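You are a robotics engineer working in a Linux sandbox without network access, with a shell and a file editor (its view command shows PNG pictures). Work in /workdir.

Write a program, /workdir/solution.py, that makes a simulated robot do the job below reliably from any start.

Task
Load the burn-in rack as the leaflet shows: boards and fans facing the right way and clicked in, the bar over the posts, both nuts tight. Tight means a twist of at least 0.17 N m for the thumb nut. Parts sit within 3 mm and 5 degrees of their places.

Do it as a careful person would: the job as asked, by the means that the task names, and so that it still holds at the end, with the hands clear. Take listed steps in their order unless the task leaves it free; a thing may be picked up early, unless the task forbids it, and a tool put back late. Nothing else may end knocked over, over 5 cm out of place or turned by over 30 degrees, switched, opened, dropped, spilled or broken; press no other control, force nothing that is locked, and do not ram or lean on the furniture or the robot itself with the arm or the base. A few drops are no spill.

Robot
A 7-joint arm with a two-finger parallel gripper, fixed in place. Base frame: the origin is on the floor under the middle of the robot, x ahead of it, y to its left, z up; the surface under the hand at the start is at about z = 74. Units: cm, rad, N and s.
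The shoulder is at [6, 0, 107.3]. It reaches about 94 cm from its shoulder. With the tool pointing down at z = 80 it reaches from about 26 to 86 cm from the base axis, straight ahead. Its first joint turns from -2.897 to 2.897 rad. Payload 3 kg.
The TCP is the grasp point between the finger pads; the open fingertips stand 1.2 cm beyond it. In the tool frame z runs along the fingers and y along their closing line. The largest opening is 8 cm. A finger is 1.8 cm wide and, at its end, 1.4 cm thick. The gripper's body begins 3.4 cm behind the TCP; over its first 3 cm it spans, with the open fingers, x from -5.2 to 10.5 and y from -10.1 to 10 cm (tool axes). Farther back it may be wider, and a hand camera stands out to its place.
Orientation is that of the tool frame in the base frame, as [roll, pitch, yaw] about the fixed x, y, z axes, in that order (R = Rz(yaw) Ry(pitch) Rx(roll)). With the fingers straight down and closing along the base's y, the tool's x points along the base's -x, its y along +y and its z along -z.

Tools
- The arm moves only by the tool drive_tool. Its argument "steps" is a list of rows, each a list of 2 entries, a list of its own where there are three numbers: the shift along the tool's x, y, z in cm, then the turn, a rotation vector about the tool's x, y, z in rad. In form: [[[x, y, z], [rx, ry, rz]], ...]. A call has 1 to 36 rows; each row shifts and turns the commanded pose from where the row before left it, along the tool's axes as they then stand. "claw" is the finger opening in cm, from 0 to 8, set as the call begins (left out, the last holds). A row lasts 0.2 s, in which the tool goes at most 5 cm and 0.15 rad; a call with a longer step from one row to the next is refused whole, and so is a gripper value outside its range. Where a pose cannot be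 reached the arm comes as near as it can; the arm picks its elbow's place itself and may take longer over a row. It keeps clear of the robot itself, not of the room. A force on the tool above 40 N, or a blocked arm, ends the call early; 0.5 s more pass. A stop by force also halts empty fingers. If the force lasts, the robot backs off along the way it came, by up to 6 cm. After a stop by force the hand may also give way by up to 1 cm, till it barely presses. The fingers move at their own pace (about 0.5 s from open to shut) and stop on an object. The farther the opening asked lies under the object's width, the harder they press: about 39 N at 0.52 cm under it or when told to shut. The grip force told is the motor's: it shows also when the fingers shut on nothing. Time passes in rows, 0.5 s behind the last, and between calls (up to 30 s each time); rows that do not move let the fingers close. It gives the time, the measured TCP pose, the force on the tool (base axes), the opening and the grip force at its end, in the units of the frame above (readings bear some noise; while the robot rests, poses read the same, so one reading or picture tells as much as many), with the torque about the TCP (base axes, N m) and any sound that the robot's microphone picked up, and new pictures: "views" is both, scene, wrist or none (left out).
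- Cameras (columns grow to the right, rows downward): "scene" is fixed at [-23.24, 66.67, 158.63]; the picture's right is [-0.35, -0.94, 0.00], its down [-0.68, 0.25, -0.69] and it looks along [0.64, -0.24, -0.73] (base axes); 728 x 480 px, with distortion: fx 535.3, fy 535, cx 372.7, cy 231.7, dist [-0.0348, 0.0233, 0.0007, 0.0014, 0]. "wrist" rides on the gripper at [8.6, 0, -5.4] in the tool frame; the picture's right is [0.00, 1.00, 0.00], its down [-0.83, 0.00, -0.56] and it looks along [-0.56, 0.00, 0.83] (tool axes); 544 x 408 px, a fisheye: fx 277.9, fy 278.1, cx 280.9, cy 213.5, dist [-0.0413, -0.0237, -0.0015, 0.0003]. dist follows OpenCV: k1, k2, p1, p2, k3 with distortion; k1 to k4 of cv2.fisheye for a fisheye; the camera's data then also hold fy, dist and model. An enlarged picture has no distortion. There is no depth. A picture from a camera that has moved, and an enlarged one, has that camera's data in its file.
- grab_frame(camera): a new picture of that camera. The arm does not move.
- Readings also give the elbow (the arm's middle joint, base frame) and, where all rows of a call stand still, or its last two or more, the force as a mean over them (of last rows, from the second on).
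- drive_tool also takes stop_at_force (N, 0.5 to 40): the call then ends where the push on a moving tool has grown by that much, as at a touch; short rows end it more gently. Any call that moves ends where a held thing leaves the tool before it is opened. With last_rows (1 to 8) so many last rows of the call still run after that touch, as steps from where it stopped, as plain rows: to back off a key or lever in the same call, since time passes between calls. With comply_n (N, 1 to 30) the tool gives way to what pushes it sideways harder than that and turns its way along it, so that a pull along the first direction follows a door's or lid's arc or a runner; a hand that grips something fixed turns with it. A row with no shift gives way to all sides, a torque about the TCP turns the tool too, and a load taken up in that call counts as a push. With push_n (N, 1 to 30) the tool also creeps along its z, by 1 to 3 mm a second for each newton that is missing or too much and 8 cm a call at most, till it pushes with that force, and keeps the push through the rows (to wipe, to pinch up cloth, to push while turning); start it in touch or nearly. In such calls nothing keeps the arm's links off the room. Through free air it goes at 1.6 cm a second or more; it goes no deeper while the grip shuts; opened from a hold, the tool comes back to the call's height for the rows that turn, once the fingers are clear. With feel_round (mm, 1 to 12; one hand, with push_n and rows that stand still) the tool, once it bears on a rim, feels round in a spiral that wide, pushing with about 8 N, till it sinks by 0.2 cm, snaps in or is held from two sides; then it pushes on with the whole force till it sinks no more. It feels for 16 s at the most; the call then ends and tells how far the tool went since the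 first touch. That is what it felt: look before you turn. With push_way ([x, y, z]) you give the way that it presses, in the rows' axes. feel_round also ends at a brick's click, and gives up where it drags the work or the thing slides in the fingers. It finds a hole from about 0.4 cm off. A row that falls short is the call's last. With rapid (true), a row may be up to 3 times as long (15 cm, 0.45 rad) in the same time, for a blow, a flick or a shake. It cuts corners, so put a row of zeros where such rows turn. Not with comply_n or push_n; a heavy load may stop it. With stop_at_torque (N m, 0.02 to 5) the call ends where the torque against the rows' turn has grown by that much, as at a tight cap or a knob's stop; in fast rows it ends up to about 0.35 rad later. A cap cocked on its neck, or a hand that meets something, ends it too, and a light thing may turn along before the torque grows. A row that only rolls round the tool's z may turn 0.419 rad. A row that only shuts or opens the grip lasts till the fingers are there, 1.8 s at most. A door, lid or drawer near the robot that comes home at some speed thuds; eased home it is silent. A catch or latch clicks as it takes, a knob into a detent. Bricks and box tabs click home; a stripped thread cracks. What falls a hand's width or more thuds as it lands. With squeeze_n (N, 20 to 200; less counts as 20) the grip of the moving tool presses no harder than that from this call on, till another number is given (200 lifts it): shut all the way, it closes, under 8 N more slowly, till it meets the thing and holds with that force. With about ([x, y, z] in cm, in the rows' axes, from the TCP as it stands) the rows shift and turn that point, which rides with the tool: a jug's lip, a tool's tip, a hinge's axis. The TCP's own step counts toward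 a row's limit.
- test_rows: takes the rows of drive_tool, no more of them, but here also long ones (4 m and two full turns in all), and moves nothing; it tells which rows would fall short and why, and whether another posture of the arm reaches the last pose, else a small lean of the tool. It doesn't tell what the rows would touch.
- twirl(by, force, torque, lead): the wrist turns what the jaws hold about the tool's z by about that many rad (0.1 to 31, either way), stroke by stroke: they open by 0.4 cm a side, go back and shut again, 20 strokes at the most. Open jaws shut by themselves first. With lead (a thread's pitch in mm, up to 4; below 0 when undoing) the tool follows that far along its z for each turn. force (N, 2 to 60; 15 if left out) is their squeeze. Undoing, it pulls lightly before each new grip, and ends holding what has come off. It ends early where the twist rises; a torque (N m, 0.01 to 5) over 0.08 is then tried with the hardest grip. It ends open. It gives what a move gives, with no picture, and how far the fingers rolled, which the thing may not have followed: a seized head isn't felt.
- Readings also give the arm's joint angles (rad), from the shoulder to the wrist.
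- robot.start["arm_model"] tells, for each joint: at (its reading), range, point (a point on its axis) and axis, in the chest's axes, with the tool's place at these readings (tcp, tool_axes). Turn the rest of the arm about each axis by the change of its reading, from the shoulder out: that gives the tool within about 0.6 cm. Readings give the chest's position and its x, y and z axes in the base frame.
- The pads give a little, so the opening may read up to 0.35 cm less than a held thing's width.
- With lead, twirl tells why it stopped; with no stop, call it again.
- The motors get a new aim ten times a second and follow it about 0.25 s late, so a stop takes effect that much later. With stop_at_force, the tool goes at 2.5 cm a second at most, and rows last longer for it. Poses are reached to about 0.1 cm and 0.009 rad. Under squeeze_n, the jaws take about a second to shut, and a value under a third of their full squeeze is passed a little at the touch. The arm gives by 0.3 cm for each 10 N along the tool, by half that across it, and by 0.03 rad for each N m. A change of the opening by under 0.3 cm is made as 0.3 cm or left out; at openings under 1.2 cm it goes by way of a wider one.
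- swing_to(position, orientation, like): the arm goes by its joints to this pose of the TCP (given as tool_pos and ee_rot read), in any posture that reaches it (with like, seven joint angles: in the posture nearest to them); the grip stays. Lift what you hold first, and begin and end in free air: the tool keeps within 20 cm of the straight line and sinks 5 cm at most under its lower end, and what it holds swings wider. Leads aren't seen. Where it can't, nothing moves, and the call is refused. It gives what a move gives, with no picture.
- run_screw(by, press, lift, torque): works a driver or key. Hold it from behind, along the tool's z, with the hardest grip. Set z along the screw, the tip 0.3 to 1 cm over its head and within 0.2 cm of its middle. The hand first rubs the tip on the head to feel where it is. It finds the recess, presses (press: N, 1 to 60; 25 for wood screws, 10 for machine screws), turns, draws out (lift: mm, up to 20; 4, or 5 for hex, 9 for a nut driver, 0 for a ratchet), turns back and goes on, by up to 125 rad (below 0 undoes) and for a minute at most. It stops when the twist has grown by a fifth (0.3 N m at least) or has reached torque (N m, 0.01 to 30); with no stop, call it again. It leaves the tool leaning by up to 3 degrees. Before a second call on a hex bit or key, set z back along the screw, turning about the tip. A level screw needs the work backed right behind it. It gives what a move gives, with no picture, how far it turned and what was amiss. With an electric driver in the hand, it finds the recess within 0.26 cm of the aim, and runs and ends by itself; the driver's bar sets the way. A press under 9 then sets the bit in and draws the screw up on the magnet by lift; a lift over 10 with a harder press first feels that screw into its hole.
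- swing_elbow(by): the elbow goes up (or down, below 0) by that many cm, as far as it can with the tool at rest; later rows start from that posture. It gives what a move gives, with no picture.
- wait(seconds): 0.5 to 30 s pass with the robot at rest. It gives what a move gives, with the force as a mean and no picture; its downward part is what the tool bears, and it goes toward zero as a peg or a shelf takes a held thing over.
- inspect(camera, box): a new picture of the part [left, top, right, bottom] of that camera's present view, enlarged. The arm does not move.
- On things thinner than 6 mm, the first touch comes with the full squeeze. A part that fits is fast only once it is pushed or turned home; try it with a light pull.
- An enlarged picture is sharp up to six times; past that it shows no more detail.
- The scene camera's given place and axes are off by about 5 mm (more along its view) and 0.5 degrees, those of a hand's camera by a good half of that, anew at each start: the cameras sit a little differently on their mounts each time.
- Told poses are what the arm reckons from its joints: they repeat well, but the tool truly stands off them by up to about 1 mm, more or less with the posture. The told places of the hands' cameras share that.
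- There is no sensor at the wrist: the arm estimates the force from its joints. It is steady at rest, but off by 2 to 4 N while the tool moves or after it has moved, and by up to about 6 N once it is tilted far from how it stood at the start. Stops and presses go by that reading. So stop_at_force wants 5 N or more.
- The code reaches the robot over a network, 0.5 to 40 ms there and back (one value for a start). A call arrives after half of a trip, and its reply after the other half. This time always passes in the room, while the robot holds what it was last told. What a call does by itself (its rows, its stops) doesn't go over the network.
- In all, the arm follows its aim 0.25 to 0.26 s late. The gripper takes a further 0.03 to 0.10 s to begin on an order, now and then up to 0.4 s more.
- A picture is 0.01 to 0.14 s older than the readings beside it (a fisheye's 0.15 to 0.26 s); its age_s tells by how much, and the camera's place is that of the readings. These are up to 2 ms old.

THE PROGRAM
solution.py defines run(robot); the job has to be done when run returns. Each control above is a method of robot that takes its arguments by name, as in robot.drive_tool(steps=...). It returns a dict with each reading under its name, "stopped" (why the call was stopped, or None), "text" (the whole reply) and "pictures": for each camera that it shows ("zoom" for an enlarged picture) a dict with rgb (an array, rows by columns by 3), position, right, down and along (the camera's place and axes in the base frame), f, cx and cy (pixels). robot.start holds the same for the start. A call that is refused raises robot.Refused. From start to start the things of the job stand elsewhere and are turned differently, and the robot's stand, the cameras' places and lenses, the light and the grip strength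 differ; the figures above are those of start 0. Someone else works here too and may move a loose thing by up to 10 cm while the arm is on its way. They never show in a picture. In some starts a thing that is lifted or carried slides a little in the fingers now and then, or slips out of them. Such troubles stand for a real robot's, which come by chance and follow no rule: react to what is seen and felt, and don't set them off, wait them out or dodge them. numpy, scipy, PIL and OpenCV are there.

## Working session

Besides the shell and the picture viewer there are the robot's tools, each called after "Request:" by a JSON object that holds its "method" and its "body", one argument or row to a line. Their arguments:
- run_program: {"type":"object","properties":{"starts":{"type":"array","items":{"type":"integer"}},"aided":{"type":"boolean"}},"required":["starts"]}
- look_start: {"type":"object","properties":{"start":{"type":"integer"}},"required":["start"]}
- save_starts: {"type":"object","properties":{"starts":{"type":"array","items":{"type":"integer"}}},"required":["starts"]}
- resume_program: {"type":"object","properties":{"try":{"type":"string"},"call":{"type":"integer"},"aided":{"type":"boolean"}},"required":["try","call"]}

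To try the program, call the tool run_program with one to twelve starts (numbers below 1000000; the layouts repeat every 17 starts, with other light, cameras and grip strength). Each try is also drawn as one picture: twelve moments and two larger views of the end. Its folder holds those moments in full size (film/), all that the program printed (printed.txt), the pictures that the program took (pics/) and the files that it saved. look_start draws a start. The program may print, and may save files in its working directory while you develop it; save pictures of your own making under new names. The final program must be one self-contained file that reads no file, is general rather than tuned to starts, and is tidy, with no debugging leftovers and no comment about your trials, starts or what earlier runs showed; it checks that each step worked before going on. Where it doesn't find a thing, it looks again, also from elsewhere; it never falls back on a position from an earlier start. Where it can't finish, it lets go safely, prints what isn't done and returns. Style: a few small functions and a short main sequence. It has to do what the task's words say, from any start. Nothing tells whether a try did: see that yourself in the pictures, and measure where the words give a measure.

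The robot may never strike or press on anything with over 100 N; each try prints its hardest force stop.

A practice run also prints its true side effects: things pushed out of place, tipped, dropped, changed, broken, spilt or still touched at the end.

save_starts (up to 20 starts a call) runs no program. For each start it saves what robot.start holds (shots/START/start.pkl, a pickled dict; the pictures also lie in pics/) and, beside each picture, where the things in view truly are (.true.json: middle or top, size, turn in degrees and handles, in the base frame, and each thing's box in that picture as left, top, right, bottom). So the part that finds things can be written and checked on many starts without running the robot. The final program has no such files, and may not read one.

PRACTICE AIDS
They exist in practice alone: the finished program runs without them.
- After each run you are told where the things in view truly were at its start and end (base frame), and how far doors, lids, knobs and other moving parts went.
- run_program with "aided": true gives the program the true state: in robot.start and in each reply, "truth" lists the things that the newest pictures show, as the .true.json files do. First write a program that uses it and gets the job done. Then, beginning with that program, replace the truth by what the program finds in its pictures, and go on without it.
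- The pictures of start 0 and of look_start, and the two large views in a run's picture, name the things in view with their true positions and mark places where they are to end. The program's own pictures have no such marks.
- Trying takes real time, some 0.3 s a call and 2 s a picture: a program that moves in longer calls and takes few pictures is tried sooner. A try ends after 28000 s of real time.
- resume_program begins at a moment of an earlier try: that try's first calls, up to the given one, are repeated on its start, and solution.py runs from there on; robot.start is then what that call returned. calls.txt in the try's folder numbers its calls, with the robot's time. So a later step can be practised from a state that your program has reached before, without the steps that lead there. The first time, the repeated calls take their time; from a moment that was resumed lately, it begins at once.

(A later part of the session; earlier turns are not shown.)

```bash
cd /workdir && ls -la . src dev && cat build.sh && wc -l src/* dev/*.py && cat src/a_geom.py src/b_shapes.py
```

```text
.:
total 100
drwxr-xr-x 10 agent agent  4096 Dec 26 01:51 .
drwxr-xr-x 22 root  root   4096 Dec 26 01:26 ..
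drwxr-xr-x  2 agent agent  4096 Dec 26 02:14 __pycache__
-rwxr-xr-x  1 agent agent   192 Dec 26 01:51 build.sh
drwxr-xr-x  2 agent agent  4096 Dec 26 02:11 dev
-rw-r--r--  1 agent agent   662 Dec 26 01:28 mont.py
drwxr-xr-x  2 agent agent  4096 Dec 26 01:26 pics
drwxr-xr-x 38 agent agent  4096 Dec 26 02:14 runs
drwxr-xr-x 19 agent agent  4096 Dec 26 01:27 shots
-rw-r--r--  1 agent agent   573 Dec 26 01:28 show.py
-rw-r--r--  1 agent agent 48882 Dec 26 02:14 solution.py
drwxr-xr-x  2 agent agent  4096 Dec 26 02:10 src
drwxr-xr-x  3 agent agent  4096 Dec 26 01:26 start0
drwxr-xr-x  2 agent agent  4096 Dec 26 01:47 v

dev:
total 664
drwxr-xr-x  2 agent agent   4096 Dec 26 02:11 .
drwxr-xr-x 10 agent agent   4096 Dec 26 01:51 ..
-rw-r--r--  1 agent agent   4765 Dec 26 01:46 a_old.py
-rw-r--r--  1 agent agent   3341 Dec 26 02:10 base.py
-rw-r--r--  1 agent agent   9448 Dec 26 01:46 c_old.py
-rw-r--r--  1 agent agent    853 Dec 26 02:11 cmp.py
-rw-r--r--  1 agent agent 537716 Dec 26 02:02 col.pkl
-rw-r--r--  1 agent agent    448 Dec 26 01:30 e1.py
-rw-r--r--  1 agent agent   1281 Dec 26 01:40 e2.py
-rw-r--r--  1 agent agent   1026 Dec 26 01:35 e3.py
-rw-r--r--  1 agent agent   1197 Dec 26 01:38 e4.py
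-rw-r--r--  1 agent agent   1420 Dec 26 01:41 e5.py
-rw-r--r--  1 agent agent    694 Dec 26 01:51 e6.py
-rw-r--r--  1 agent agent   2121 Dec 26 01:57 e7.py
-rw-r--r--  1 agent agent    242 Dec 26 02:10 e8.py
-rw-r--r--  1 agent agent   1929 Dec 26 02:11 hook.py
-rw-r--r--  1 agent agent   3285 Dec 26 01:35 lib0.py
-rw-r--r--  1 agent agent    788 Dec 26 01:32 lm.py
-rw-r--r--  1 agent agent   3443 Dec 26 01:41 m_parts.py
-rw-r--r--  1 agent agent   1912 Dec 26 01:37 m_rack.py
-rw-r--r--  1 agent agent   1173 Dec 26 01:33 ortho.py
-rw-r--r--  1 agent agent   3419 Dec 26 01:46 pm.py
-rw-r--r--  1 agent agent   1206 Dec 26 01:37 rack.pkl
-rw-r--r--  1 agent agent   2910 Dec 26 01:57 racks.pkl
-rw-r--r--  1 agent agent   2876 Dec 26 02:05 racks2.pkl
-rw-r--r--  1 agent agent    490 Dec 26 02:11 sv.py
-rw-r--r--  1 agent agent    629 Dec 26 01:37 t1.py
-rw-r--r--  1 agent agent    965 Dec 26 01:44 t2.py
-rw-r--r--  1 agent agent   1708 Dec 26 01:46 t3.py
-rw-r--r--  1 agent agent    438 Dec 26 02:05 t4.py
-rw-r--r--  1 agent agent    805 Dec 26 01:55 t5.py
-rw-r--r--  1 agent agent   1782 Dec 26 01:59 t6.py

src:
total 64
drwxr-xr-x  2 agent agent  4096 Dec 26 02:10 .
drwxr-xr-x 10 agent agent  4096 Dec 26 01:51 ..
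-rw-r--r--  1 agent agent  5560 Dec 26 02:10 a_geom.py
-rw-r--r--  1 agent agent  6090 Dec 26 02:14 b_shapes.py
-rw-r--r--  1 agent agent 13499 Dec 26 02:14 c_vision.py
-rw-r--r--  1 agent agent  7278 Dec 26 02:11 d_arm.py
-rw-r--r--  1 agent agent  6809 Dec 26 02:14 e_world.py
-rw-r--r--  1 agent agent  7475 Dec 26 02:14 f_cell.py
#!/bin/bash
# usage: build.sh [extra files]
cd /workdir; cat src/[a-y]_*.py "$@" > solution.py; python -m pyflakes solution.py 2>/dev/null; python -m py_compile solution.py; wc -l solution.py
  148 src/a_geom.py
  127 src/b_shapes.py
  241 src/c_vision.py
  141 src/d_arm.py
  128 src/e_world.py
  146 src/f_cell.py
  133 dev/a_old.py
   59 dev/base.py
  170 dev/c_old.py
   14 dev/cmp.py
   13 dev/e1.py
   28 dev/e2.py
   16 dev/e3.py
   22 dev/e4.py
   21 dev/e5.py
   12 dev/e6.py
   31 dev/e7.py
    5 dev/e8.py
   30 dev/hook.py
   60 dev/lib0.py
   14 dev/lm.py
   47 dev/m_parts.py
   29 dev/m_rack.py
   19 dev/ortho.py
   54 dev/pm.py
    9 dev/sv.py
   12 dev/t1.py
   10 dev/t2.py
   31 dev/t3.py
    7 dev/t4.py
   11 dev/t5.py
   27 dev/t6.py
 1815 total
from functools import cached_property, lru_cache
from itertools import product

import cv2
import numpy as np
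from scipy.optimize import least_squares
from scipy.spatial import ConvexHull
from scipy.spatial.transform import Rotation


# ------------------------------------------------------------------ poses (4 x 4 matrices, cm)

def pose(p=(0, 0, 0), turn=(0, 0, 0)):
    T = np.eye(4)
    T[:3, :3] = Rotation.from_rotvec(turn).as_matrix()
    T[:3, 3] = p
    return T


def shift(x=0.0, y=0.0, z=0.0):
    return pose((x, y, z))


def rot(axis, degrees):
    return pose(turn=np.radians(degrees) * np.eye(3)["xyz".index(axis)])


def inv(T):
    out = np.eye(4)
    out[:3, :3] = T[:3, :3].T
    out[:3, 3] = -T[:3, :3].T @ T[:3, 3]
    return out


def apply(T, points):
    return np.asarray(points, float) @ T[:3, :3].T + T[:3, 3]


def rotvec(T):
    return Rotation.from_matrix(T[:3, :3]).as_rotvec()


def norm(v):
    return np.linalg.norm(v, axis=-1)


def heading(v):
    return np.degrees(np.arctan2(v[1], v[0]))


def tilt(T):
    return np.degrees(np.arccos(np.clip(T[2, 2], -1, 1)))


# ------------------------------------------------------------------ shapes made of convex solids

def prism(outline, z0, z1):
    return np.array([(x, y, z) for z in (z0, z1) for x, y in outline], float)


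def box(x0, x1, y0, y1, z0, z1):
    return prism([(x0, y0), (x1, y0), (x1, y1), (x0, y1)], z0, z1)


def rod(x, y, radius, z0, z1, sides=20):
    a = np.arange(sides) * 2 * np.pi / sides
    return prism(np.c_[x + radius * np.cos(a), y + radius * np.sin(a)], z0, z1)


def bevelled(x, y, z0, z1, bevel):
    return np.vstack([box(-x, x, bevel - y, y - bevel, z0 + bevel, z1 - bevel),
                      box(bevel - x, x - bevel, -y, y, z0 + bevel, z1 - bevel),
                      box(bevel - x, x - bevel, bevel - y, y - bevel, z0, z1)])


class Shape:
    """A union of convex solids, each given as (corner points, material)."""

    def __init__(self, solids, spacing=0.3):
        self.solids = solids
        self.corners = np.vstack([points for points, _ in solids])
        self.low, self.high = self.corners.min(0), self.corners.max(0)
        self.middle = (self.low + self.high) / 2
        self.radius = norm(self.corners - self.middle).max()
        planes, materials, edges, self.first, base = [], [], [], [], 0
        for points, material in solids:
            hull = ConvexHull(points)
            faces = hull.equations[np.unique(hull.equations.round(4) + 0.0, axis=0, return_index=True)[1]]
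            self.first.append(len(planes))
            planes += list(faces)
            materials += [material] * len(faces)
            for i, corners in enumerate(hull.simplices):
                for k, j in enumerate(hull.neighbors[i]):
                    if j > i and hull.equations[i, :3] @ hull.equations[j, :3] < 0.9999:
                        edges.append((*(np.delete(corners, k) + base), *hull.equations[i, :3], *hull.equations[j, :3]))
            base += len(points)
        self.planes, self.materials = np.float32(planes), np.array(materials)
        edges = np.array(edges)
        ends = edges[:, :2].astype(int)
        counts = np.ceil(norm(self.corners[ends[:, 1]] - self.corners[ends[:, 0]]) / spacing).astype(int)
        self.ends = np.repeat(ends, counts, 0)
        self.share = np.concatenate([(np.arange(n) + 0.5) / n for n in counts])[:, None]
        a, b = self.corners[self.ends[:, 0]], self.corners[self.ends[:, 1]]
        self.points, self.tangents = a + self.share * (b - a), (b - a) / norm(b - a)[:, None]
        self.sides = np.repeat(edges[:, 2:], counts, 0).reshape(-1, 2, 3)

    def cast(self, origin, rays):
        """For each ray: how far it runs to the shape (inf if it misses), and the face it meets."""
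        slope = np.float32(rays) @ self.planes[:, :3].T
        with np.errstate(divide="ignore", invalid="ignore"):
            t = np.float32(-(self.planes[:, :3] @ origin + self.planes[:, 3])) / slope
        entering = np.where(slope < 0, t, -np.inf)
        enter = np.maximum.reduceat(entering, self.first, 1)
        leave = np.minimum.reduceat(np.where(slope >= 0, t, np.inf), self.first, 1)
        depth = np.where((enter < leave) & (enter > 0), enter, np.inf).min(1)
        return depth, (entering == depth[:, None]).argmax(1)

    def distance(self, points):
        """A lower bound of each point's distance to the shape; below 0 inside it."""
        heights = np.float32(points) @ self.planes[:, :3].T + self.planes[:, 3]
        return np.maximum.reduceat(heights, self.first, 1).min(1)


class Thing:
    def __init__(self, kind, shape, T):
        self.kind, self.shape, self.T = kind, shape, T

    @property
    def middle(self):
        return apply(self.T, self.shape.middle)

    @property
    def corners(self):
        return apply(self.T, self.shape.corners)

    def at(self, T):
        return Thing(self.kind, self.shape, T)

    def gap(self, other):
        """About how far two things are apart (at most 2); below 0 where they overlap."""
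        least, mine, its = 2.0, self.corners, other.corners
        if (mine.min(0) < its.max(0) + least).all() and (its.min(0) < mine.max(0) + least).all():
            for a, b in ((self, other), (other, self)):
                points = apply(inv(b.T) @ a.T, a.shape.points)
                points = points[((points > b.shape.low - least) & (points < b.shape.high + least)).all(1)]
                if len(points):
                    least = min(least, b.shape.distance(points).min())
        return least


# ------------------------------------------------------------------ the parts

BENCH, WHITE, GREY, STEEL, BLACK, SLATE, BLUE, RED, GREEN, LIME, BRASS, YELLOW, BORE = range(13)
COLOURS = np.array([(168, 168, 168), (196, 194, 190), (184, 183, 182), (105, 112, 130), (52, 52, 55), (76, 76, 85),
                    (62, 90, 142), (152, 62, 60), (60, 70, 46), (150, 158, 108), (172, 150, 92), (206, 194, 76),
                    (78, 76, 72)])
GLOSS = np.array([0, 0, 0.1, 0.2, 0.05, 0, 0, 0, 0, 0, 0.2, 0, 0], np.float32)

PLATE, POST_TOP, SLOT_FLOOR = 1.36, 10.27, 2.2
POSTS = [(-12.5, 2.1), (12.5, 2.1)]
FAN_POCKETS = [(-4.2, 6.8), (4.2, 6.8)]
SLOTS = [3.0 * (i - 2.5) for i in range(6)]


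def keyed(a, b, cut):
    return np.array([(-a, -b), (a, -b), (a, b - cut), (a - cut, b), (-a, b)])


def rack_solids():
    """x runs along the rack, y toward the fans; the origin is on the bench, amid the board slots."""
    solids = [(box(-14.8, 14.8, -4.8, 8.6, 0, 1.2), GREY), (box(-14.6, 14.6, -4.6, 8.4, 1.2, PLATE), BLUE)]
    for y in (-3.25, 3.25):
        for rim in ((-9.74, 9.74, y - 0.84, y - 0.7), (-9.74, 9.74, y + 0.7, y + 0.84),
                    (-9.74, -9.6, y - 0.84, y + 0.84), (9.6, 9.74, y - 0.84, y + 0.84)):
            solids.append((box(*rim, 2.06, 2.07), WHITE))
    for x, y in POSTS:
        solids += [(rod(x, y, 0.295, PLATE, POST_TOP - 0.12, 16), STEEL),
                   (rod(x, y, 0.2, POST_TOP - 0.01, POST_TOP, 12), WHITE)]
    for at in FAN_POCKETS:
        outer, inner = keyed(2.48, 1.28, 0.66) + at, keyed(2.23, 1.03, 0.51) + at
        solids += [(prism([outer[i - 1], outer[i], inner[i], inner[i - 1]], PLATE, 2.06), WHITE) for i in range(5)]
    for x in SLOTS:
        jaw = ((0.39, PLATE), (0.39, 2.46), (0.09, SLOT_FLOOR), (0.09, PLATE))
        solids += [(np.array([(x + s * a, y, z) for y in (-2.2, 2.2) for a, z in jaw]), BLACK) for s in (-1, 1)]
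        solids.append((box(x - 0.09, x + 0.09, -2, 2, PLATE, SLOT_FLOOR), BRASS))
    return solids


def guide_solids():
    """The grooves face +y."""
    solids = [(box(-9.5, 9.5, -0.59, 0.15, 0, 4.2), RED)]
    for i in range(7):
        tooth = [(x, y, z) for y in (0.15, 0.59) for z, half in ((0, 0.11), (3.55, 0.11), (4.2, 0.41))
                 for x in (SLOTS[i - 1] + half if i else -9.5, SLOTS[i] - half if i < 6 else 9.5)]
        solids.append((np.array(tooth), RED))
    return solids


def board_solids():
    """The components face +x; the tab with the connector is on the -y side."""
    return [(box(-0.08, 0.08, -2.9, 2.9, 0, 5.99), GREEN), (box(-0.08, 0.08, -2.9, 1, 5.99, 9.19), GREEN),
            (box(-0.08, 0.08, 1, 2.9, 5.99, 6), LIME), (box(-0.08, 0.08, -2.9, 1, 9.19, 9.2), LIME),
            (box(0.08, 1.28, -2.7, 0.8, 7.2, 8.9), BLACK)]


def fan_solids():
    """The arrow points to -y, where the hub's label is."""
    return [(box(-2.99, 2.99, -1.24, 1.24, 0.75, 6.75), BLACK), (prism(keyed(2.2, 1, 0.5), 0, 0.75), BLACK),
            (prism([(0, -1), (1.3, 0.8), (-1.3, 0.8)], 6.75, 6.76), YELLOW),
            (rod(0, 3.75, 1, -1.25, -1.24)[:, [0, 2, 1]], GREY)]


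def bar_solids():
    solids = [(box(-13.75, 13.75, -0.78, 0.78, 0, 0.8), GREY), (bevelled(4, 0.6, 4, 5.6, 0.3), SLATE)]
    for x, _ in POSTS:
        solids += [(rod(x, 0, 0.4, -0.003, 0.803, 16), BORE), (rod(np.sign(x) * 2.9, 0, 0.3, 0.8, 4, 16), GREY)]
    return solids


def leaflet_solids():
    """A leaning sheet with its darkest pictures."""
    lean = shift(y=-9.6, z=0.14) @ rot("x", 63)
    solids = [(box(-21, 21, 0, 29.7, -0.3, 0), WHITE), (box(7.7, 19.9, 1.9, 7.3, 0, 0.01), BLUE),
              (prism([(-18.6, 22.7), (-10.9, 18.9), (-7.9, 21), (-15.5, 24.9)], 0, 0.01), BLUE),
              (prism([(-3, 23), (1, 20.8), (2.3, 22.4), (-1.7, 24.5)], 0, 0.01), RED),
              (prism([(-4.9, 5), (2.7, 1.2), (5.4, 3.3), (3, 6), (-2.7, 8.2)], 0, 0.01), SLATE)]
    return [(apply(lean, points), material) for points, material in solids]


MAGAZINE_SLOTS = [shift(x=7.83 - 3.3 * i, z=0.8) @ rot("y", 4) for i in range(6)]


def magazine_solids(loaded):
    solids = [(bevelled(10.5, 4.5, 0, 0.8, 0.2), SLATE)]
    for slot in MAGAZINE_SLOTS:
        solids.append((box(-0.35, 0.35, -3.2, 3.2, 0.8, 1.4) + (slot[0, 3], 0, 0), BLACK))
        solids += [(apply(slot, points), material) for points, material in board_solids() if loaded]
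    return solids


SHAPES = {
    "rack": Shape(rack_solids()),
    "leaflet": Shape(leaflet_solids(), 0.8),
    "holder": Shape([(bevelled(10, 6.5, 0, 0.8, 0.2), SLATE)]),
    "magazine": Shape(magazine_solids(False)),
    "full magazine": Shape(magazine_solids(True)),
    "guide": Shape(guide_solids(), 0.2),
    "board": Shape(board_solids(), 0.15),
    "fan": Shape(fan_solids(), 0.15),
    "sleeve": Shape([(rod(0, 0, 0.7, 0, 6.9, 32), WHITE), (rod(0, 0, 0.35, -0.003, 6.903), BORE)], 0.15),
    "bar": Shape(bar_solids(), 0.2),
    "nut": Shape([(rod(0, 0, 1.21, 0.5, 1.5, 32), BRASS), (rod(0, 0, 0.7, 0, 0.5), BRASS),
                  (rod(0, 0, 0.31, -0.003, 1.503), BLACK)], 0.12),
}
WRIST = Shape([(bevelled(7, 7, -7, 7, 3.5), WHITE)], 1)


@lru_cache(None)
def hand_shape(opening):
    """The gripper in the tool frame: fingers, body, camera, the box behind it and the last link."""
    solids = []
    for side in (-1, 1):
        shank = np.vstack([box(-0.95, 0.95, 0.6, 1.6, -0.6, -0.5), box(-1.05, 1.05, 1.3, 2.65, -3.4, -2.2)])
        solids += [((points + (0, opening / 2, 0)) * (1, side, 1), BLACK)
                   for points in (box(-0.9, 0.9, 0, 1.4, -0.75, 1.2), shank)]
    solids += [(np.vstack([box(-2.1, 2.1, -10.1, 10.1, -3.5, -3.4), box(-3.2, 3.2, -10.5, 10.5, -12, -10)]), WHITE),
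               (box(7.3, 11.4, -1.4, 1.4, -8.6, -4.4), BLACK), (box(3, 8, -0.7, 0.7, -11, -6.5), BLACK),
               (box(-5.3, -3, -1.6, 1.6, -10.6, -5.2), BLACK), (rod(0, 0, 6, -28, -12, 10), WHITE)]
    return Shape(solids, 0.5)


@lru_cache(None)
def blind_shape(opening):
    """What the gripper hides from its own camera."""
    return Shape([solid for i, solid in enumerate(hand_shape(opening).solids) if i < 5], 5)
```

```bash
cd /workdir && cat src/c_vision.py src/d_arm.py
```

```text
# ------------------------------------------------------------------ fitting shapes to pictures

def tone(rgb):
    """Colours as two hue ratios and a brightness, so that light and shade count little."""
    r, g, b = np.moveaxis(np.log(np.asarray(rgb, np.float32) + 16), -1, 0)
    return np.stack([1.5 * (r - g), 1.5 * (g - b), (r + g + b) / 3], -1)


TONES = tone(COLOURS)


def misfit(rgb):
    """How badly each colour suits each material, whose hue may be paler or stronger than usual."""
    tones = tone(rgb).reshape(-1, 1, 3)
    hue, usual = tones[..., :2], np.float32(TONES[:, :2])
    strength = ((hue * usual).sum(-1) / ((usual ** 2).sum(-1) + 1e-6)).clip(0.45, 1.9)[..., None]
    off_hue = ((hue - strength * usual) ** 2).sum(-1) / (0.1 + 0.08 * norm(usual)) ** 2
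    return np.minimum((off_hue + ((tones[..., 2] - TONES[:, 2]) / (0.25 + GLOSS)) ** 2) / 2, 4.0)


class View:
    """An undistorted picture, the pose of its camera, and the hand as far as it stands in the way."""

    def __init__(self, rgb, f, centre, T, blind=()):
        self.rgb, self.f, self.centre, self.T, self.blind = rgb, f, np.array(centre, float), T, list(blind)
        self.size = np.array(rgb.shape[1::-1])

    @cached_property
    def light(self):
        return cv2.GaussianBlur((np.float32(self.rgb) / 255) ** 2.2, (0, 0), 0.8)

    def crop(self, point, radius, count):
        """A view of count by count pixels of what lies within the radius of the point."""
        half = self.f * radius / ((point - self.T[:3, 3]) @ self.T[:3, 2])
        k, corner = count / (2 * half), self.project(point) - half
        soft = cv2.GaussianBlur(self.rgb, (0, 0), max(0.4 / k, 0.3))
        rgb = cv2.warpAffine(soft, np.c_[k * np.eye(2), -k * corner], (count, count), borderValue=(-1, -1, -1))
        return View(rgb, k * self.f, k * (self.centre - corner), self.T, self.blind)

    @property
    def grid(self):
        return np.mgrid[:self.size[1], :self.size[0]][::-1].reshape(2, -1).T

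    def project(self, points):
        local = apply(inv(self.T), points)
        return self.centre + self.f * local[..., :2] / np.maximum(local[..., 2:], 0.5)

    def rays(self, pixels):
        flat = (np.asarray(pixels, float) - self.centre) / self.f
        rays = np.concatenate([flat, np.ones_like(flat[..., :1])], -1) @ self.T[:3, :3].T
        return rays / norm(rays)[..., None]

    def on_level(self, pixels, z):
        rays = self.rays(pixels)
        return self.T[:3, 3] + rays * ((z - self.T[2, 3]) / np.minimum(rays[..., 2:], -1e-3))

    def shows(self, pixels, margin=3):
        return ((pixels > margin) & (pixels < self.size - 1 - margin)).all(-1)

    def sample(self, pixels):
        pixels = np.float32(pixels)
        return cv2.remap(self.light, pixels[..., 0], pixels[..., 1], cv2.INTER_LINEAR, borderMode=cv2.BORDER_REPLICATE)

    def trace(self, pixels, things):
        """What each pixel would show: the thing's index (-1: none), its depth, face normal and material."""
        rays, eye = self.rays(pixels), self.T[:3, 3]
        index, depth = np.full(len(rays), -1), np.full(len(rays), np.inf)
        normals, materials = np.zeros((len(rays), 3)), np.full(len(rays), BENCH)
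        for i, thing in enumerate(things):
            near = np.flatnonzero(norm(np.cross(rays, thing.middle - eye)) < thing.shape.radius)
            if len(near):
                R = thing.T[:3, :3]
                found, face = thing.shape.cast(apply(inv(thing.T), eye), rays[near] @ R)
                nearer = found < depth[near]
                near, face = near[nearer], face[nearer]
                index[near], depth[near] = i, found[nearer]
                normals[near], materials[near] = thing.shape.planes[face, :3] @ R.T, thing.shape.materials[face]
        return index, depth, normals, materials


class Outline:
    """The edges of a thing that a view should show, and how strongly it shows edges across them."""

    def __init__(self, view, thing, others, reach, most=700):
        shape, eye = thing.shape, view.T[:3, 3]
        facing = np.einsum("nij,nj->ni", shape.sides, apply(inv(thing.T), eye) - shape.points) > 0
        sharp = np.einsum("ni,ni->n", shape.sides[:, 0], shape.sides[:, 1]) < 0.85
        points = apply(thing.T, shape.points)
        pixels = view.project(points)
        along = view.project(points + 0.1 * shape.tangents @ thing.T[:3, :3].T) - pixels
        distance = norm(points - eye)
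        keep = np.where(sharp, facing.any(1), facing[:, 0] != facing[:, 1]) & view.shows(pixels)
        keep = np.flatnonzero(keep & (norm(along) > 0.015 * view.f / distance) & ((points - eye) @ view.T[:3, 2] > 1))
        keep = keep[::len(keep) // (3 * most) + 1]
        along = along[keep] / norm(along[keep])[:, None]
        across, things = along[:, ::-1] * (1, -1), [thing] + list(others) + view.blind
        a, b = (view.trace(pixels[keep] + side * across, things) for side in (-0.8, 0.8))
        contrast, doubt = TONES[b[3]] - TONES[a[3]], 2 * (GLOSS[a[3]] + GLOSS[b[3]])
        contrast[:, 2] -= contrast[:, 2].clip(-doubt, doubt)
        with np.errstate(invalid="ignore"):
            step = ~(abs(a[1] - b[1]) < 0.5)
        visible = (np.minimum(a[1], b[1]) > distance[keep] - np.where(sharp[keep], 0.3, 0.8)) & ((a[0] == 0) | (b[0] == 0))
        visible &= step | (a[3] != b[3]) | (norm(a[2] - b[2]) > 0.55)
        visible &= np.maximum(a[0], b[0]) <= len(others)
        pick = np.flatnonzero(visible)
        pick = pick[np.linspace(0, len(pick) - 1, min(most, len(pick))).astype(int)]
        self.view, self.index = view, keep[pick]
        self.pixels, self.across, contrast = pixels[self.index], across[pick], contrast[pick]
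        self.signed = norm(contrast) > 0.45
        self.weight = np.where(self.signed, 1.0, 0.5)
        self.scale = view.f / norm(thing.middle - eye)
        self.half = int(np.ceil(reach * self.scale)) + 5
        if len(pick):
            offsets = np.arange(-self.half - 1, self.half + 2)[None, :, None]
            line = self.pixels[:, None] + offsets * self.across[:, None]
            light = sum(view.sample(line + k * along[pick, None]) for k in (-2.4, -1.2, 0, 1.2, 2.4)) / 5
            tones = tone(255 * light ** (1 / 2.2))
            self.slope, change = light[:, 2:] - light[:, :-2], tones[:, 2:] - tones[:, :-2]
            expected = np.einsum("nkc,nc->nk", change, contrast / (norm(contrast)[:, None] + 1e-6))
            self.response = np.where(self.signed[:, None], np.maximum(expected, 0), norm(change))

    def jacobian(self, thing, frame):
        """Pixels across each edge for a unit shift along, or turn about, each axis of the frame."""
        points, axes = apply(thing.T, thing.shape.points[self.index]), frame[:3, :3].T
        moves = [np.broadcast_to(axis, points.shape) for axis in axes]
        moves += [np.cross(axis, points - frame[:3, 3]) for axis in axes]
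        here = self.view.project(points)
        return np.stack([((self.view.project(points + 1e-4 * m) - here) * self.across).sum(1) for m in moves], 1) / 1e-4

    def peaks(self, width):
        """Each edge's offset to the best match near it, in pixels, and how clear that match is (0 to 1)."""
        r, rows = self.response[:, 3:-3], np.arange(len(self.response))
        top = (r >= self.response[:, 2:-4]) & (r > self.response[:, 4:-2]) & (r > 0.025)
        clear = top * r / (r + 0.08)
        k = (clear * np.exp(-0.5 * (np.arange(3 - self.half, self.half - 2) / width) ** 2)).argmax(1)
        near = np.einsum("nkc,nc->nk", self.slope[rows[:, None], k[:, None] + np.arange(7)], self.slope[rows, k + 3])
        j = near[:, 1:6].argmax(1)
        before, at, after = near[rows, j], near[rows, j + 1], near[rows, j + 2]
        fine = 0.5 * (before - after) / np.minimum(before - 2 * at + after, -1e-12)
        return k + j + 1 - self.half + fine.clip(-0.5, 0.5), clear[rows, k]


def moved(T, frame, step):
    return frame @ pose(step[:3], step[3:]) @ inv(frame) @ T


def search_step(outlines, jacobians, spread, rng):
    """The move within about two spreads that lays most edges on edges of the pictures."""
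    J, weight = np.vstack(jacobians), np.concatenate([o.weight for o in outlines])
    half = max(o.half for o in outlines)
    clear = np.vstack([np.pad(o.response / (o.response + 0.12), ((0, 0), (half - o.half + 1,) * 2)) for o in outlines])
    rows = np.unique(np.linspace(0, len(J) - 1, 260).astype(int))
    J, weight, clear = np.float32(J[rows]), weight[rows], np.float32(clear[rows])
    best = np.zeros((1, 6))
    for width in (1, 0.4, 0.16, 0.06):
        blur = max(0.7, 0.25 * width * np.median(norm(J * spread)))
        soft = cv2.GaussianBlur(cv2.dilate(clear, np.ones((1, int(blur) * 2 + 1))), (0, 1), blur)
        steps = np.vstack([best, best[rng.integers(len(best), size=1200)] + rng.normal(size=(1200, 6)) * spread * width])
        columns = np.rint(np.float32(steps) @ J.T + half + 1).astype(int).clip(0, 2 * half + 2)
        merit = soft[np.arange(len(J)), columns] @ weight / weight.sum() - 0.002 * ((steps / spread) ** 2).sum(1)
        best = steps[np.argsort(-merit)[:12]]
    return best[0]


def fit(thing, views, others, spread, axes=None, pivot=None, search=True):
    """Move the thing onto its edges in the views; returns the share of its edges that then match.

    spread: how far it may be off along (cm) and about (degrees) the axes, which pass through the pivot.
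    """
    spread = np.r_[spread[:3], np.radians(spread[3:])]
    frame = np.eye(4) if axes is None else axes.copy()
    frame[:3, 3] = thing.middle if pivot is None else pivot
    reach = 2 * (spread[:3].max() + 0.7 * thing.shape.radius * spread[3:].max())
    rng, total, share = np.random.default_rng(0), np.zeros(6), 0.0
    for stage in ([1.0, 0.3] if search else []) + [-3.0, -2.0, -1.5]:
        outlines = [Outline(v, thing, others, reach * stage if stage > 0 else 0.2) for v in views]
        outlines = [o for o in outlines if len(o.index) > 3]
        if sum(len(o.index) for o in outlines) < 15:
            return 0.0
        jacobians = [o.jacobian(thing, frame) for o in outlines]
        if stage > 0:
            step = search_step(outlines, jacobians, spread * stage, rng)
        else:
            offset, clear = np.hstack([o.peaks(-stage) for o in outlines])
            J, weight = np.vstack(jacobians), np.concatenate([o.weight for o in outlines])
            step = np.zeros(6)
            for _ in range(5):
                w = 0.5 * weight * clear / (1 + ((offset - J @ step) / (-0.4 * stage)) ** 2) ** 2
                step = np.linalg.solve(J.T @ (w[:, None] * J) + np.diag(spread ** -2.0),
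                                       J.T @ (w * offset) - total / spread ** 2)
            share = weight @ ((abs(offset - J @ step) < 1.3) & (clear > 0.3)) / weight.sum()
        thing.T, total = moved(thing.T, frame, step), total + step
    return share


# ------------------------------------------------------------------ finding things by their colours

class Evidence:
    """For a patch of a view: how much better each material explains each pixel than what is known there."""

    def __init__(self, view, point, radius, count, known):
        self.view = view = view.crop(point, radius, count)
        self.index, self.depth, _, material = view.trace(view.grid, list(known) + view.blind)
        self.seen = (self.index < len(known)) & view.rgb.reshape(-1, 3).any(1)
        costs = misfit(view.rgb)
        expected = np.minimum(costs[np.arange(len(costs)), material], 3.0)
        self.gain = np.float32(((expected[:, None] - costs) / 2).clip(-1, 1) - 0.05) * self.seen[:, None]

    def of(self, thing):
        """The summed gain of the pixels that the thing would cover, and their number."""
        index, depth, _, material = self.view.trace(self.view.grid, [thing])
        covered = np.flatnonzero((index == 0) & self.seen & (depth < self.depth + 0.3))
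        return self.gain[covered, material[covered]].sum(), len(covered)

    def best_place(self, thing):
        """The level shift of the thing that gains most, as (gain in square cm, shifted thing)."""
        view, count = self.view, self.view.size[0]
        pixels = view.project(thing.corners)
        low, high = np.floor(pixels.min(0)).astype(int), np.ceil(pixels.max(0)).astype(int)
        patch = np.mgrid[low[1]:high[1] + 1, low[0]:high[0] + 1][::-1]
        index, _, _, material = view.trace(patch.reshape(2, -1).T, [thing])
        anchor = (low + high) // 2
        total = np.zeros((count, count), np.float32)
        for m in np.unique(material[index == 0]):
            mask = np.float32((material == m) & (index == 0)).reshape(patch.shape[1:])
            total += cv2.filter2D(self.gain[:, m].reshape(count, count), -1, mask, anchor=(anchor - low).tolist(),
                                  borderType=cv2.BORDER_CONSTANT)
        _, gain, _, best = cv2.minMaxLoc(total)
        middle = thing.middle
        step = view.on_level(view.project(middle) + best - anchor, middle[2]) - middle
        return gain * (norm(middle - view.T[:3, 3]) / view.f) ** 2, thing.at(pose(step) @ thing.T)


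def likeness(thing, views, known):
    """How well the thing's colours show where it should stand: 1 at best, below 0 if it isn't there."""
    sums = [Evidence(view, thing.middle, 1.2 * thing.shape.radius, 56, known).of(thing) for view in views
            if view.shows(view.project(thing.middle))]
    gain, count = np.sum(sums + [(0, 5)], 0)
    return gain / count


# ------------------------------------------------------------------ the arm and its cameras

BENCH_Z = 74.0
DOWN = rot("y", 180)
STILL = [[[0, 0, 0], [0, 0, 0]]]


class Trouble(Exception):
    """A step did not work."""


def line(A, B, stride):
    """Poses from A straight to B, at most a stride apart."""
    step = inv(A) @ B
    count = int(max(norm(step[:3, 3]) / stride, norm(rotvec(step)) / min(0.1, 0.1 * stride))) + 1
    return [A @ pose(step[:3, 3] * k, rotvec(step) * k) for k in np.arange(1, count + 1) / count]


def camera_pose(picture):
    T = pose(picture["position"])
    T[:3, :3] = Rotation.from_matrix(np.c_[picture["right"], picture["down"], picture["along"]]).as_matrix()
    return T


def balanced(rgb, gain):
    return np.uint8((rgb * gain).clip(1, 255))


def white_balance(rgb):
    """The gain that gives the bench, the commonest light grey in a picture, its usual colour."""
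    colours = rgb.reshape(-1, 3)[::7]
    tones = tone(colours)
    grey = (abs(tones[:, :2]) < 0.25).all(1) & (tones[:, 2] > np.percentile(tones[:, 2], 90) - 0.6)
    return COLOURS[BENCH] / np.median(colours[grey], 0)


class Arm:
    def __init__(self, robot):
        self.robot, self.model = robot, {key: np.array(value) for key, value in robot.start["arm_model"].items()}
        self.chest = np.array(robot.start["chest position"])
        self.shoulder = self.chest + self.model["point"][0]
        self.note(robot.start)
        self.lens = robot.start["pictures"]["wrist"]
        self.mount, self.mount_error, self.gain = inv(self.T) @ camera_pose(self.lens), np.eye(4), None

    def note(self, reply):
        self.T = pose(reply["tool_pos"], Rotation.from_euler("xyz", reply["ee_rot"]).as_rotvec())
        self.opening, self.force = reply["opening"], np.array(reply["force"])
        self.stopped, self.text = reply["stopped"], reply["text"]

    def polar(self, T):
        """A pose as bearing, radius and height about the shoulder, the tool's lean (two numbers) and its spin."""
        offset = T[:3, 3] - self.shoulder
        local = rot("z", -heading(offset)) @ T @ DOWN
        axis = np.cross((0, 0, 1), local[:3, 2])
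        lean = axis / max(norm(axis), 1e-9) * np.radians(tilt(local))
        spin = (heading((pose(turn=-lean) @ local)[:3, 0]) + 135) % 360 - 135
        return np.array([heading(offset), norm(offset[:2]), offset[2], *lean[:2], spin])

    def from_polar(self, values):
        bearing, radius, height, lean_x, lean_y, spin = values
        return (pose(self.shoulder) @ rot("z", bearing) @ pose((radius, 0, height), (lean_x, lean_y, 0))
                @ rot("z", spin) @ DOWN)

    def arc(self, A, B, stride):
        """Poses from A round the robot to B, the way that the last joint can go."""
        a, b = self.polar(A), self.polar(B)
        travel = norm(np.r_[np.radians(b[0] - a[0]) * max(a[1], b[1]), (b - a)[1:3]])
        turn = np.radians(abs(b[0] - a[0] + b[5] - a[5])) + norm((b - a)[3:5])
        count = int(1.5 * max(travel / stride, turn / 0.13)) + 1
        return [self.from_polar(a + (b - a) * k * k * (3 - 2 * k)) for k in np.arange(1, count + 1) / count]

    def kinematics(self, joints):
        """For rows of joint angles: the tool's axes and place, and each joint's axis and place."""
        model, R, p = self.model, np.eye(3), np.zeros((len(joints), 3))
        axes, points = np.zeros((2, len(joints), 7, 3))
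        for i in range(7):
            axes[:, i], points[:, i] = R @ model["axis"][i], R @ model["point"][i] + p
            turn = Rotation.from_rotvec(axes[:, i] * (joints[:, i, None] - model["at"][i])).as_matrix()
            R, p = turn @ R, np.einsum("nij,nj->ni", turn, p - points[:, i]) + points[:, i]
        return R @ model["tool_axes"].T, R @ model["tcp"] + p + self.chest, axes, points + self.chest

    def reaches(self, poses):
        """Which poses the arm reaches, elbow up and off its limits, and where its wrist then is."""
        poses, low, high = np.array(poses), *(self.model["range"].T + [[0.1], [-0.1]])
        low[[2, 3, 4, 5]], high[[2, 4]] = (-0.5, 0.72, -1.6, -0.35), (0.5, 1.6)
        joints = np.array([(np.radians(v[0]), 0.3, 0, 1.7, 0, 1.1, -np.radians(v[5])) for v in map(self.polar, poses)])
        for _ in range(25):
            R, p, axes, points = self.kinematics(joints)
            error = np.c_[(poses[:, :3, 3] - p) / 30, Rotation.from_matrix(poses[:, :3, :3] @ R.swapaxes(1, 2)).as_rotvec()]
            J = np.concatenate([np.cross(axes, p[:, None] - points) / 30, axes], 2) * np.array([1, 1, 0.3, 1, 1, 1, 1])[:, None]
            step = (J @ np.linalg.solve(J.swapaxes(1, 2) @ J + 0.002 * np.eye(6), error[..., None]))[..., 0]
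            joints = (joints + step.clip(-0.4, 0.4) * (1, 1, 0.3, 1, 1, 1, 1)).clip(low, high)
        return norm(error) < 0.004, points[:, 5]

    def follow(self, poses, rest=2, **options):
        """Drives through the poses, one a row; says whether it went all the way."""
        steps = [inv(A) @ B for A, B in zip([self.T] + poses, poses)]
        rows = [[step[:3, 3].tolist(), rotvec(step).tolist()] for step in steps] + STILL * rest
        for i in range(0, len(rows), 36):
            self.note(self.robot.drive_tool(steps=rows[i:i + 36], **options))
            if self.stopped:
                return False
        return True

    def settle(self, T, within=0.025):
        for _ in range(5):
            error = inv(self.T) @ T
            if norm(error[:3, 3]) + 8 * norm(rotvec(error)) < 2 * within:
                break
            self.follow(line(self.T, T, 0.5))

    def grip(self, opening, **options):
        self.follow([], 4, claw=float(opening), **options)

    def look(self, point, radius):
        """An enlarged picture, by the hand's camera, of what lies within the radius of the point."""
        local = apply(inv(self.T @ self.mount), point)
        off_axis = np.arctan2(norm(local[:2]), local[2])
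        middle = (self.lens["cx"], self.lens["cy"]) + self.lens["f"] * off_axis * local[:2] / (norm(local[:2]) + 1e-9)
        size = np.array(self.lens["rgb"].shape[1::-1]) - 1
        half = np.clip(self.lens["f"] * np.arctan(1.41 * radius / norm(local)) / 1.43, 35, 200)
        middle = middle.clip(half, size - half)
        picture = self.robot.inspect(camera="wrist", box=[*(middle - half), *(middle + half)])["pictures"]["zoom"]
        if self.gain is None:
            self.gain = white_balance(picture["rgb"])
        hand = Thing("hand", blind_shape(round(self.opening, 1)), self.T)
        view = View(balanced(picture["rgb"], self.gain), picture["f"], (picture["cx"], picture["cy"]),
                    camera_pose(picture) @ self.mount_error, [hand])
        keep_view(view, self)  #D
        return view

    def look_from_outside(self):
        picture = self.robot.grab_frame(camera="scene")["pictures"]["scene"]
        f, centre = picture["f"], (picture["cx"], picture["cy"])
        lens = np.array([[f, 0, centre[0]], [0, picture.get("fy", f), centre[1]], [0, 0, 1]])
        plain = np.array([[f, 0, centre[0]], [0, f, centre[1]], [0, 0, 1]])
        rgb = cv2.undistort(picture["rgb"], lens, np.array(picture.get("dist", np.zeros(5))), None, plain)
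        return View(balanced(rgb, white_balance(rgb)), f, centre, camera_pose(picture))
```

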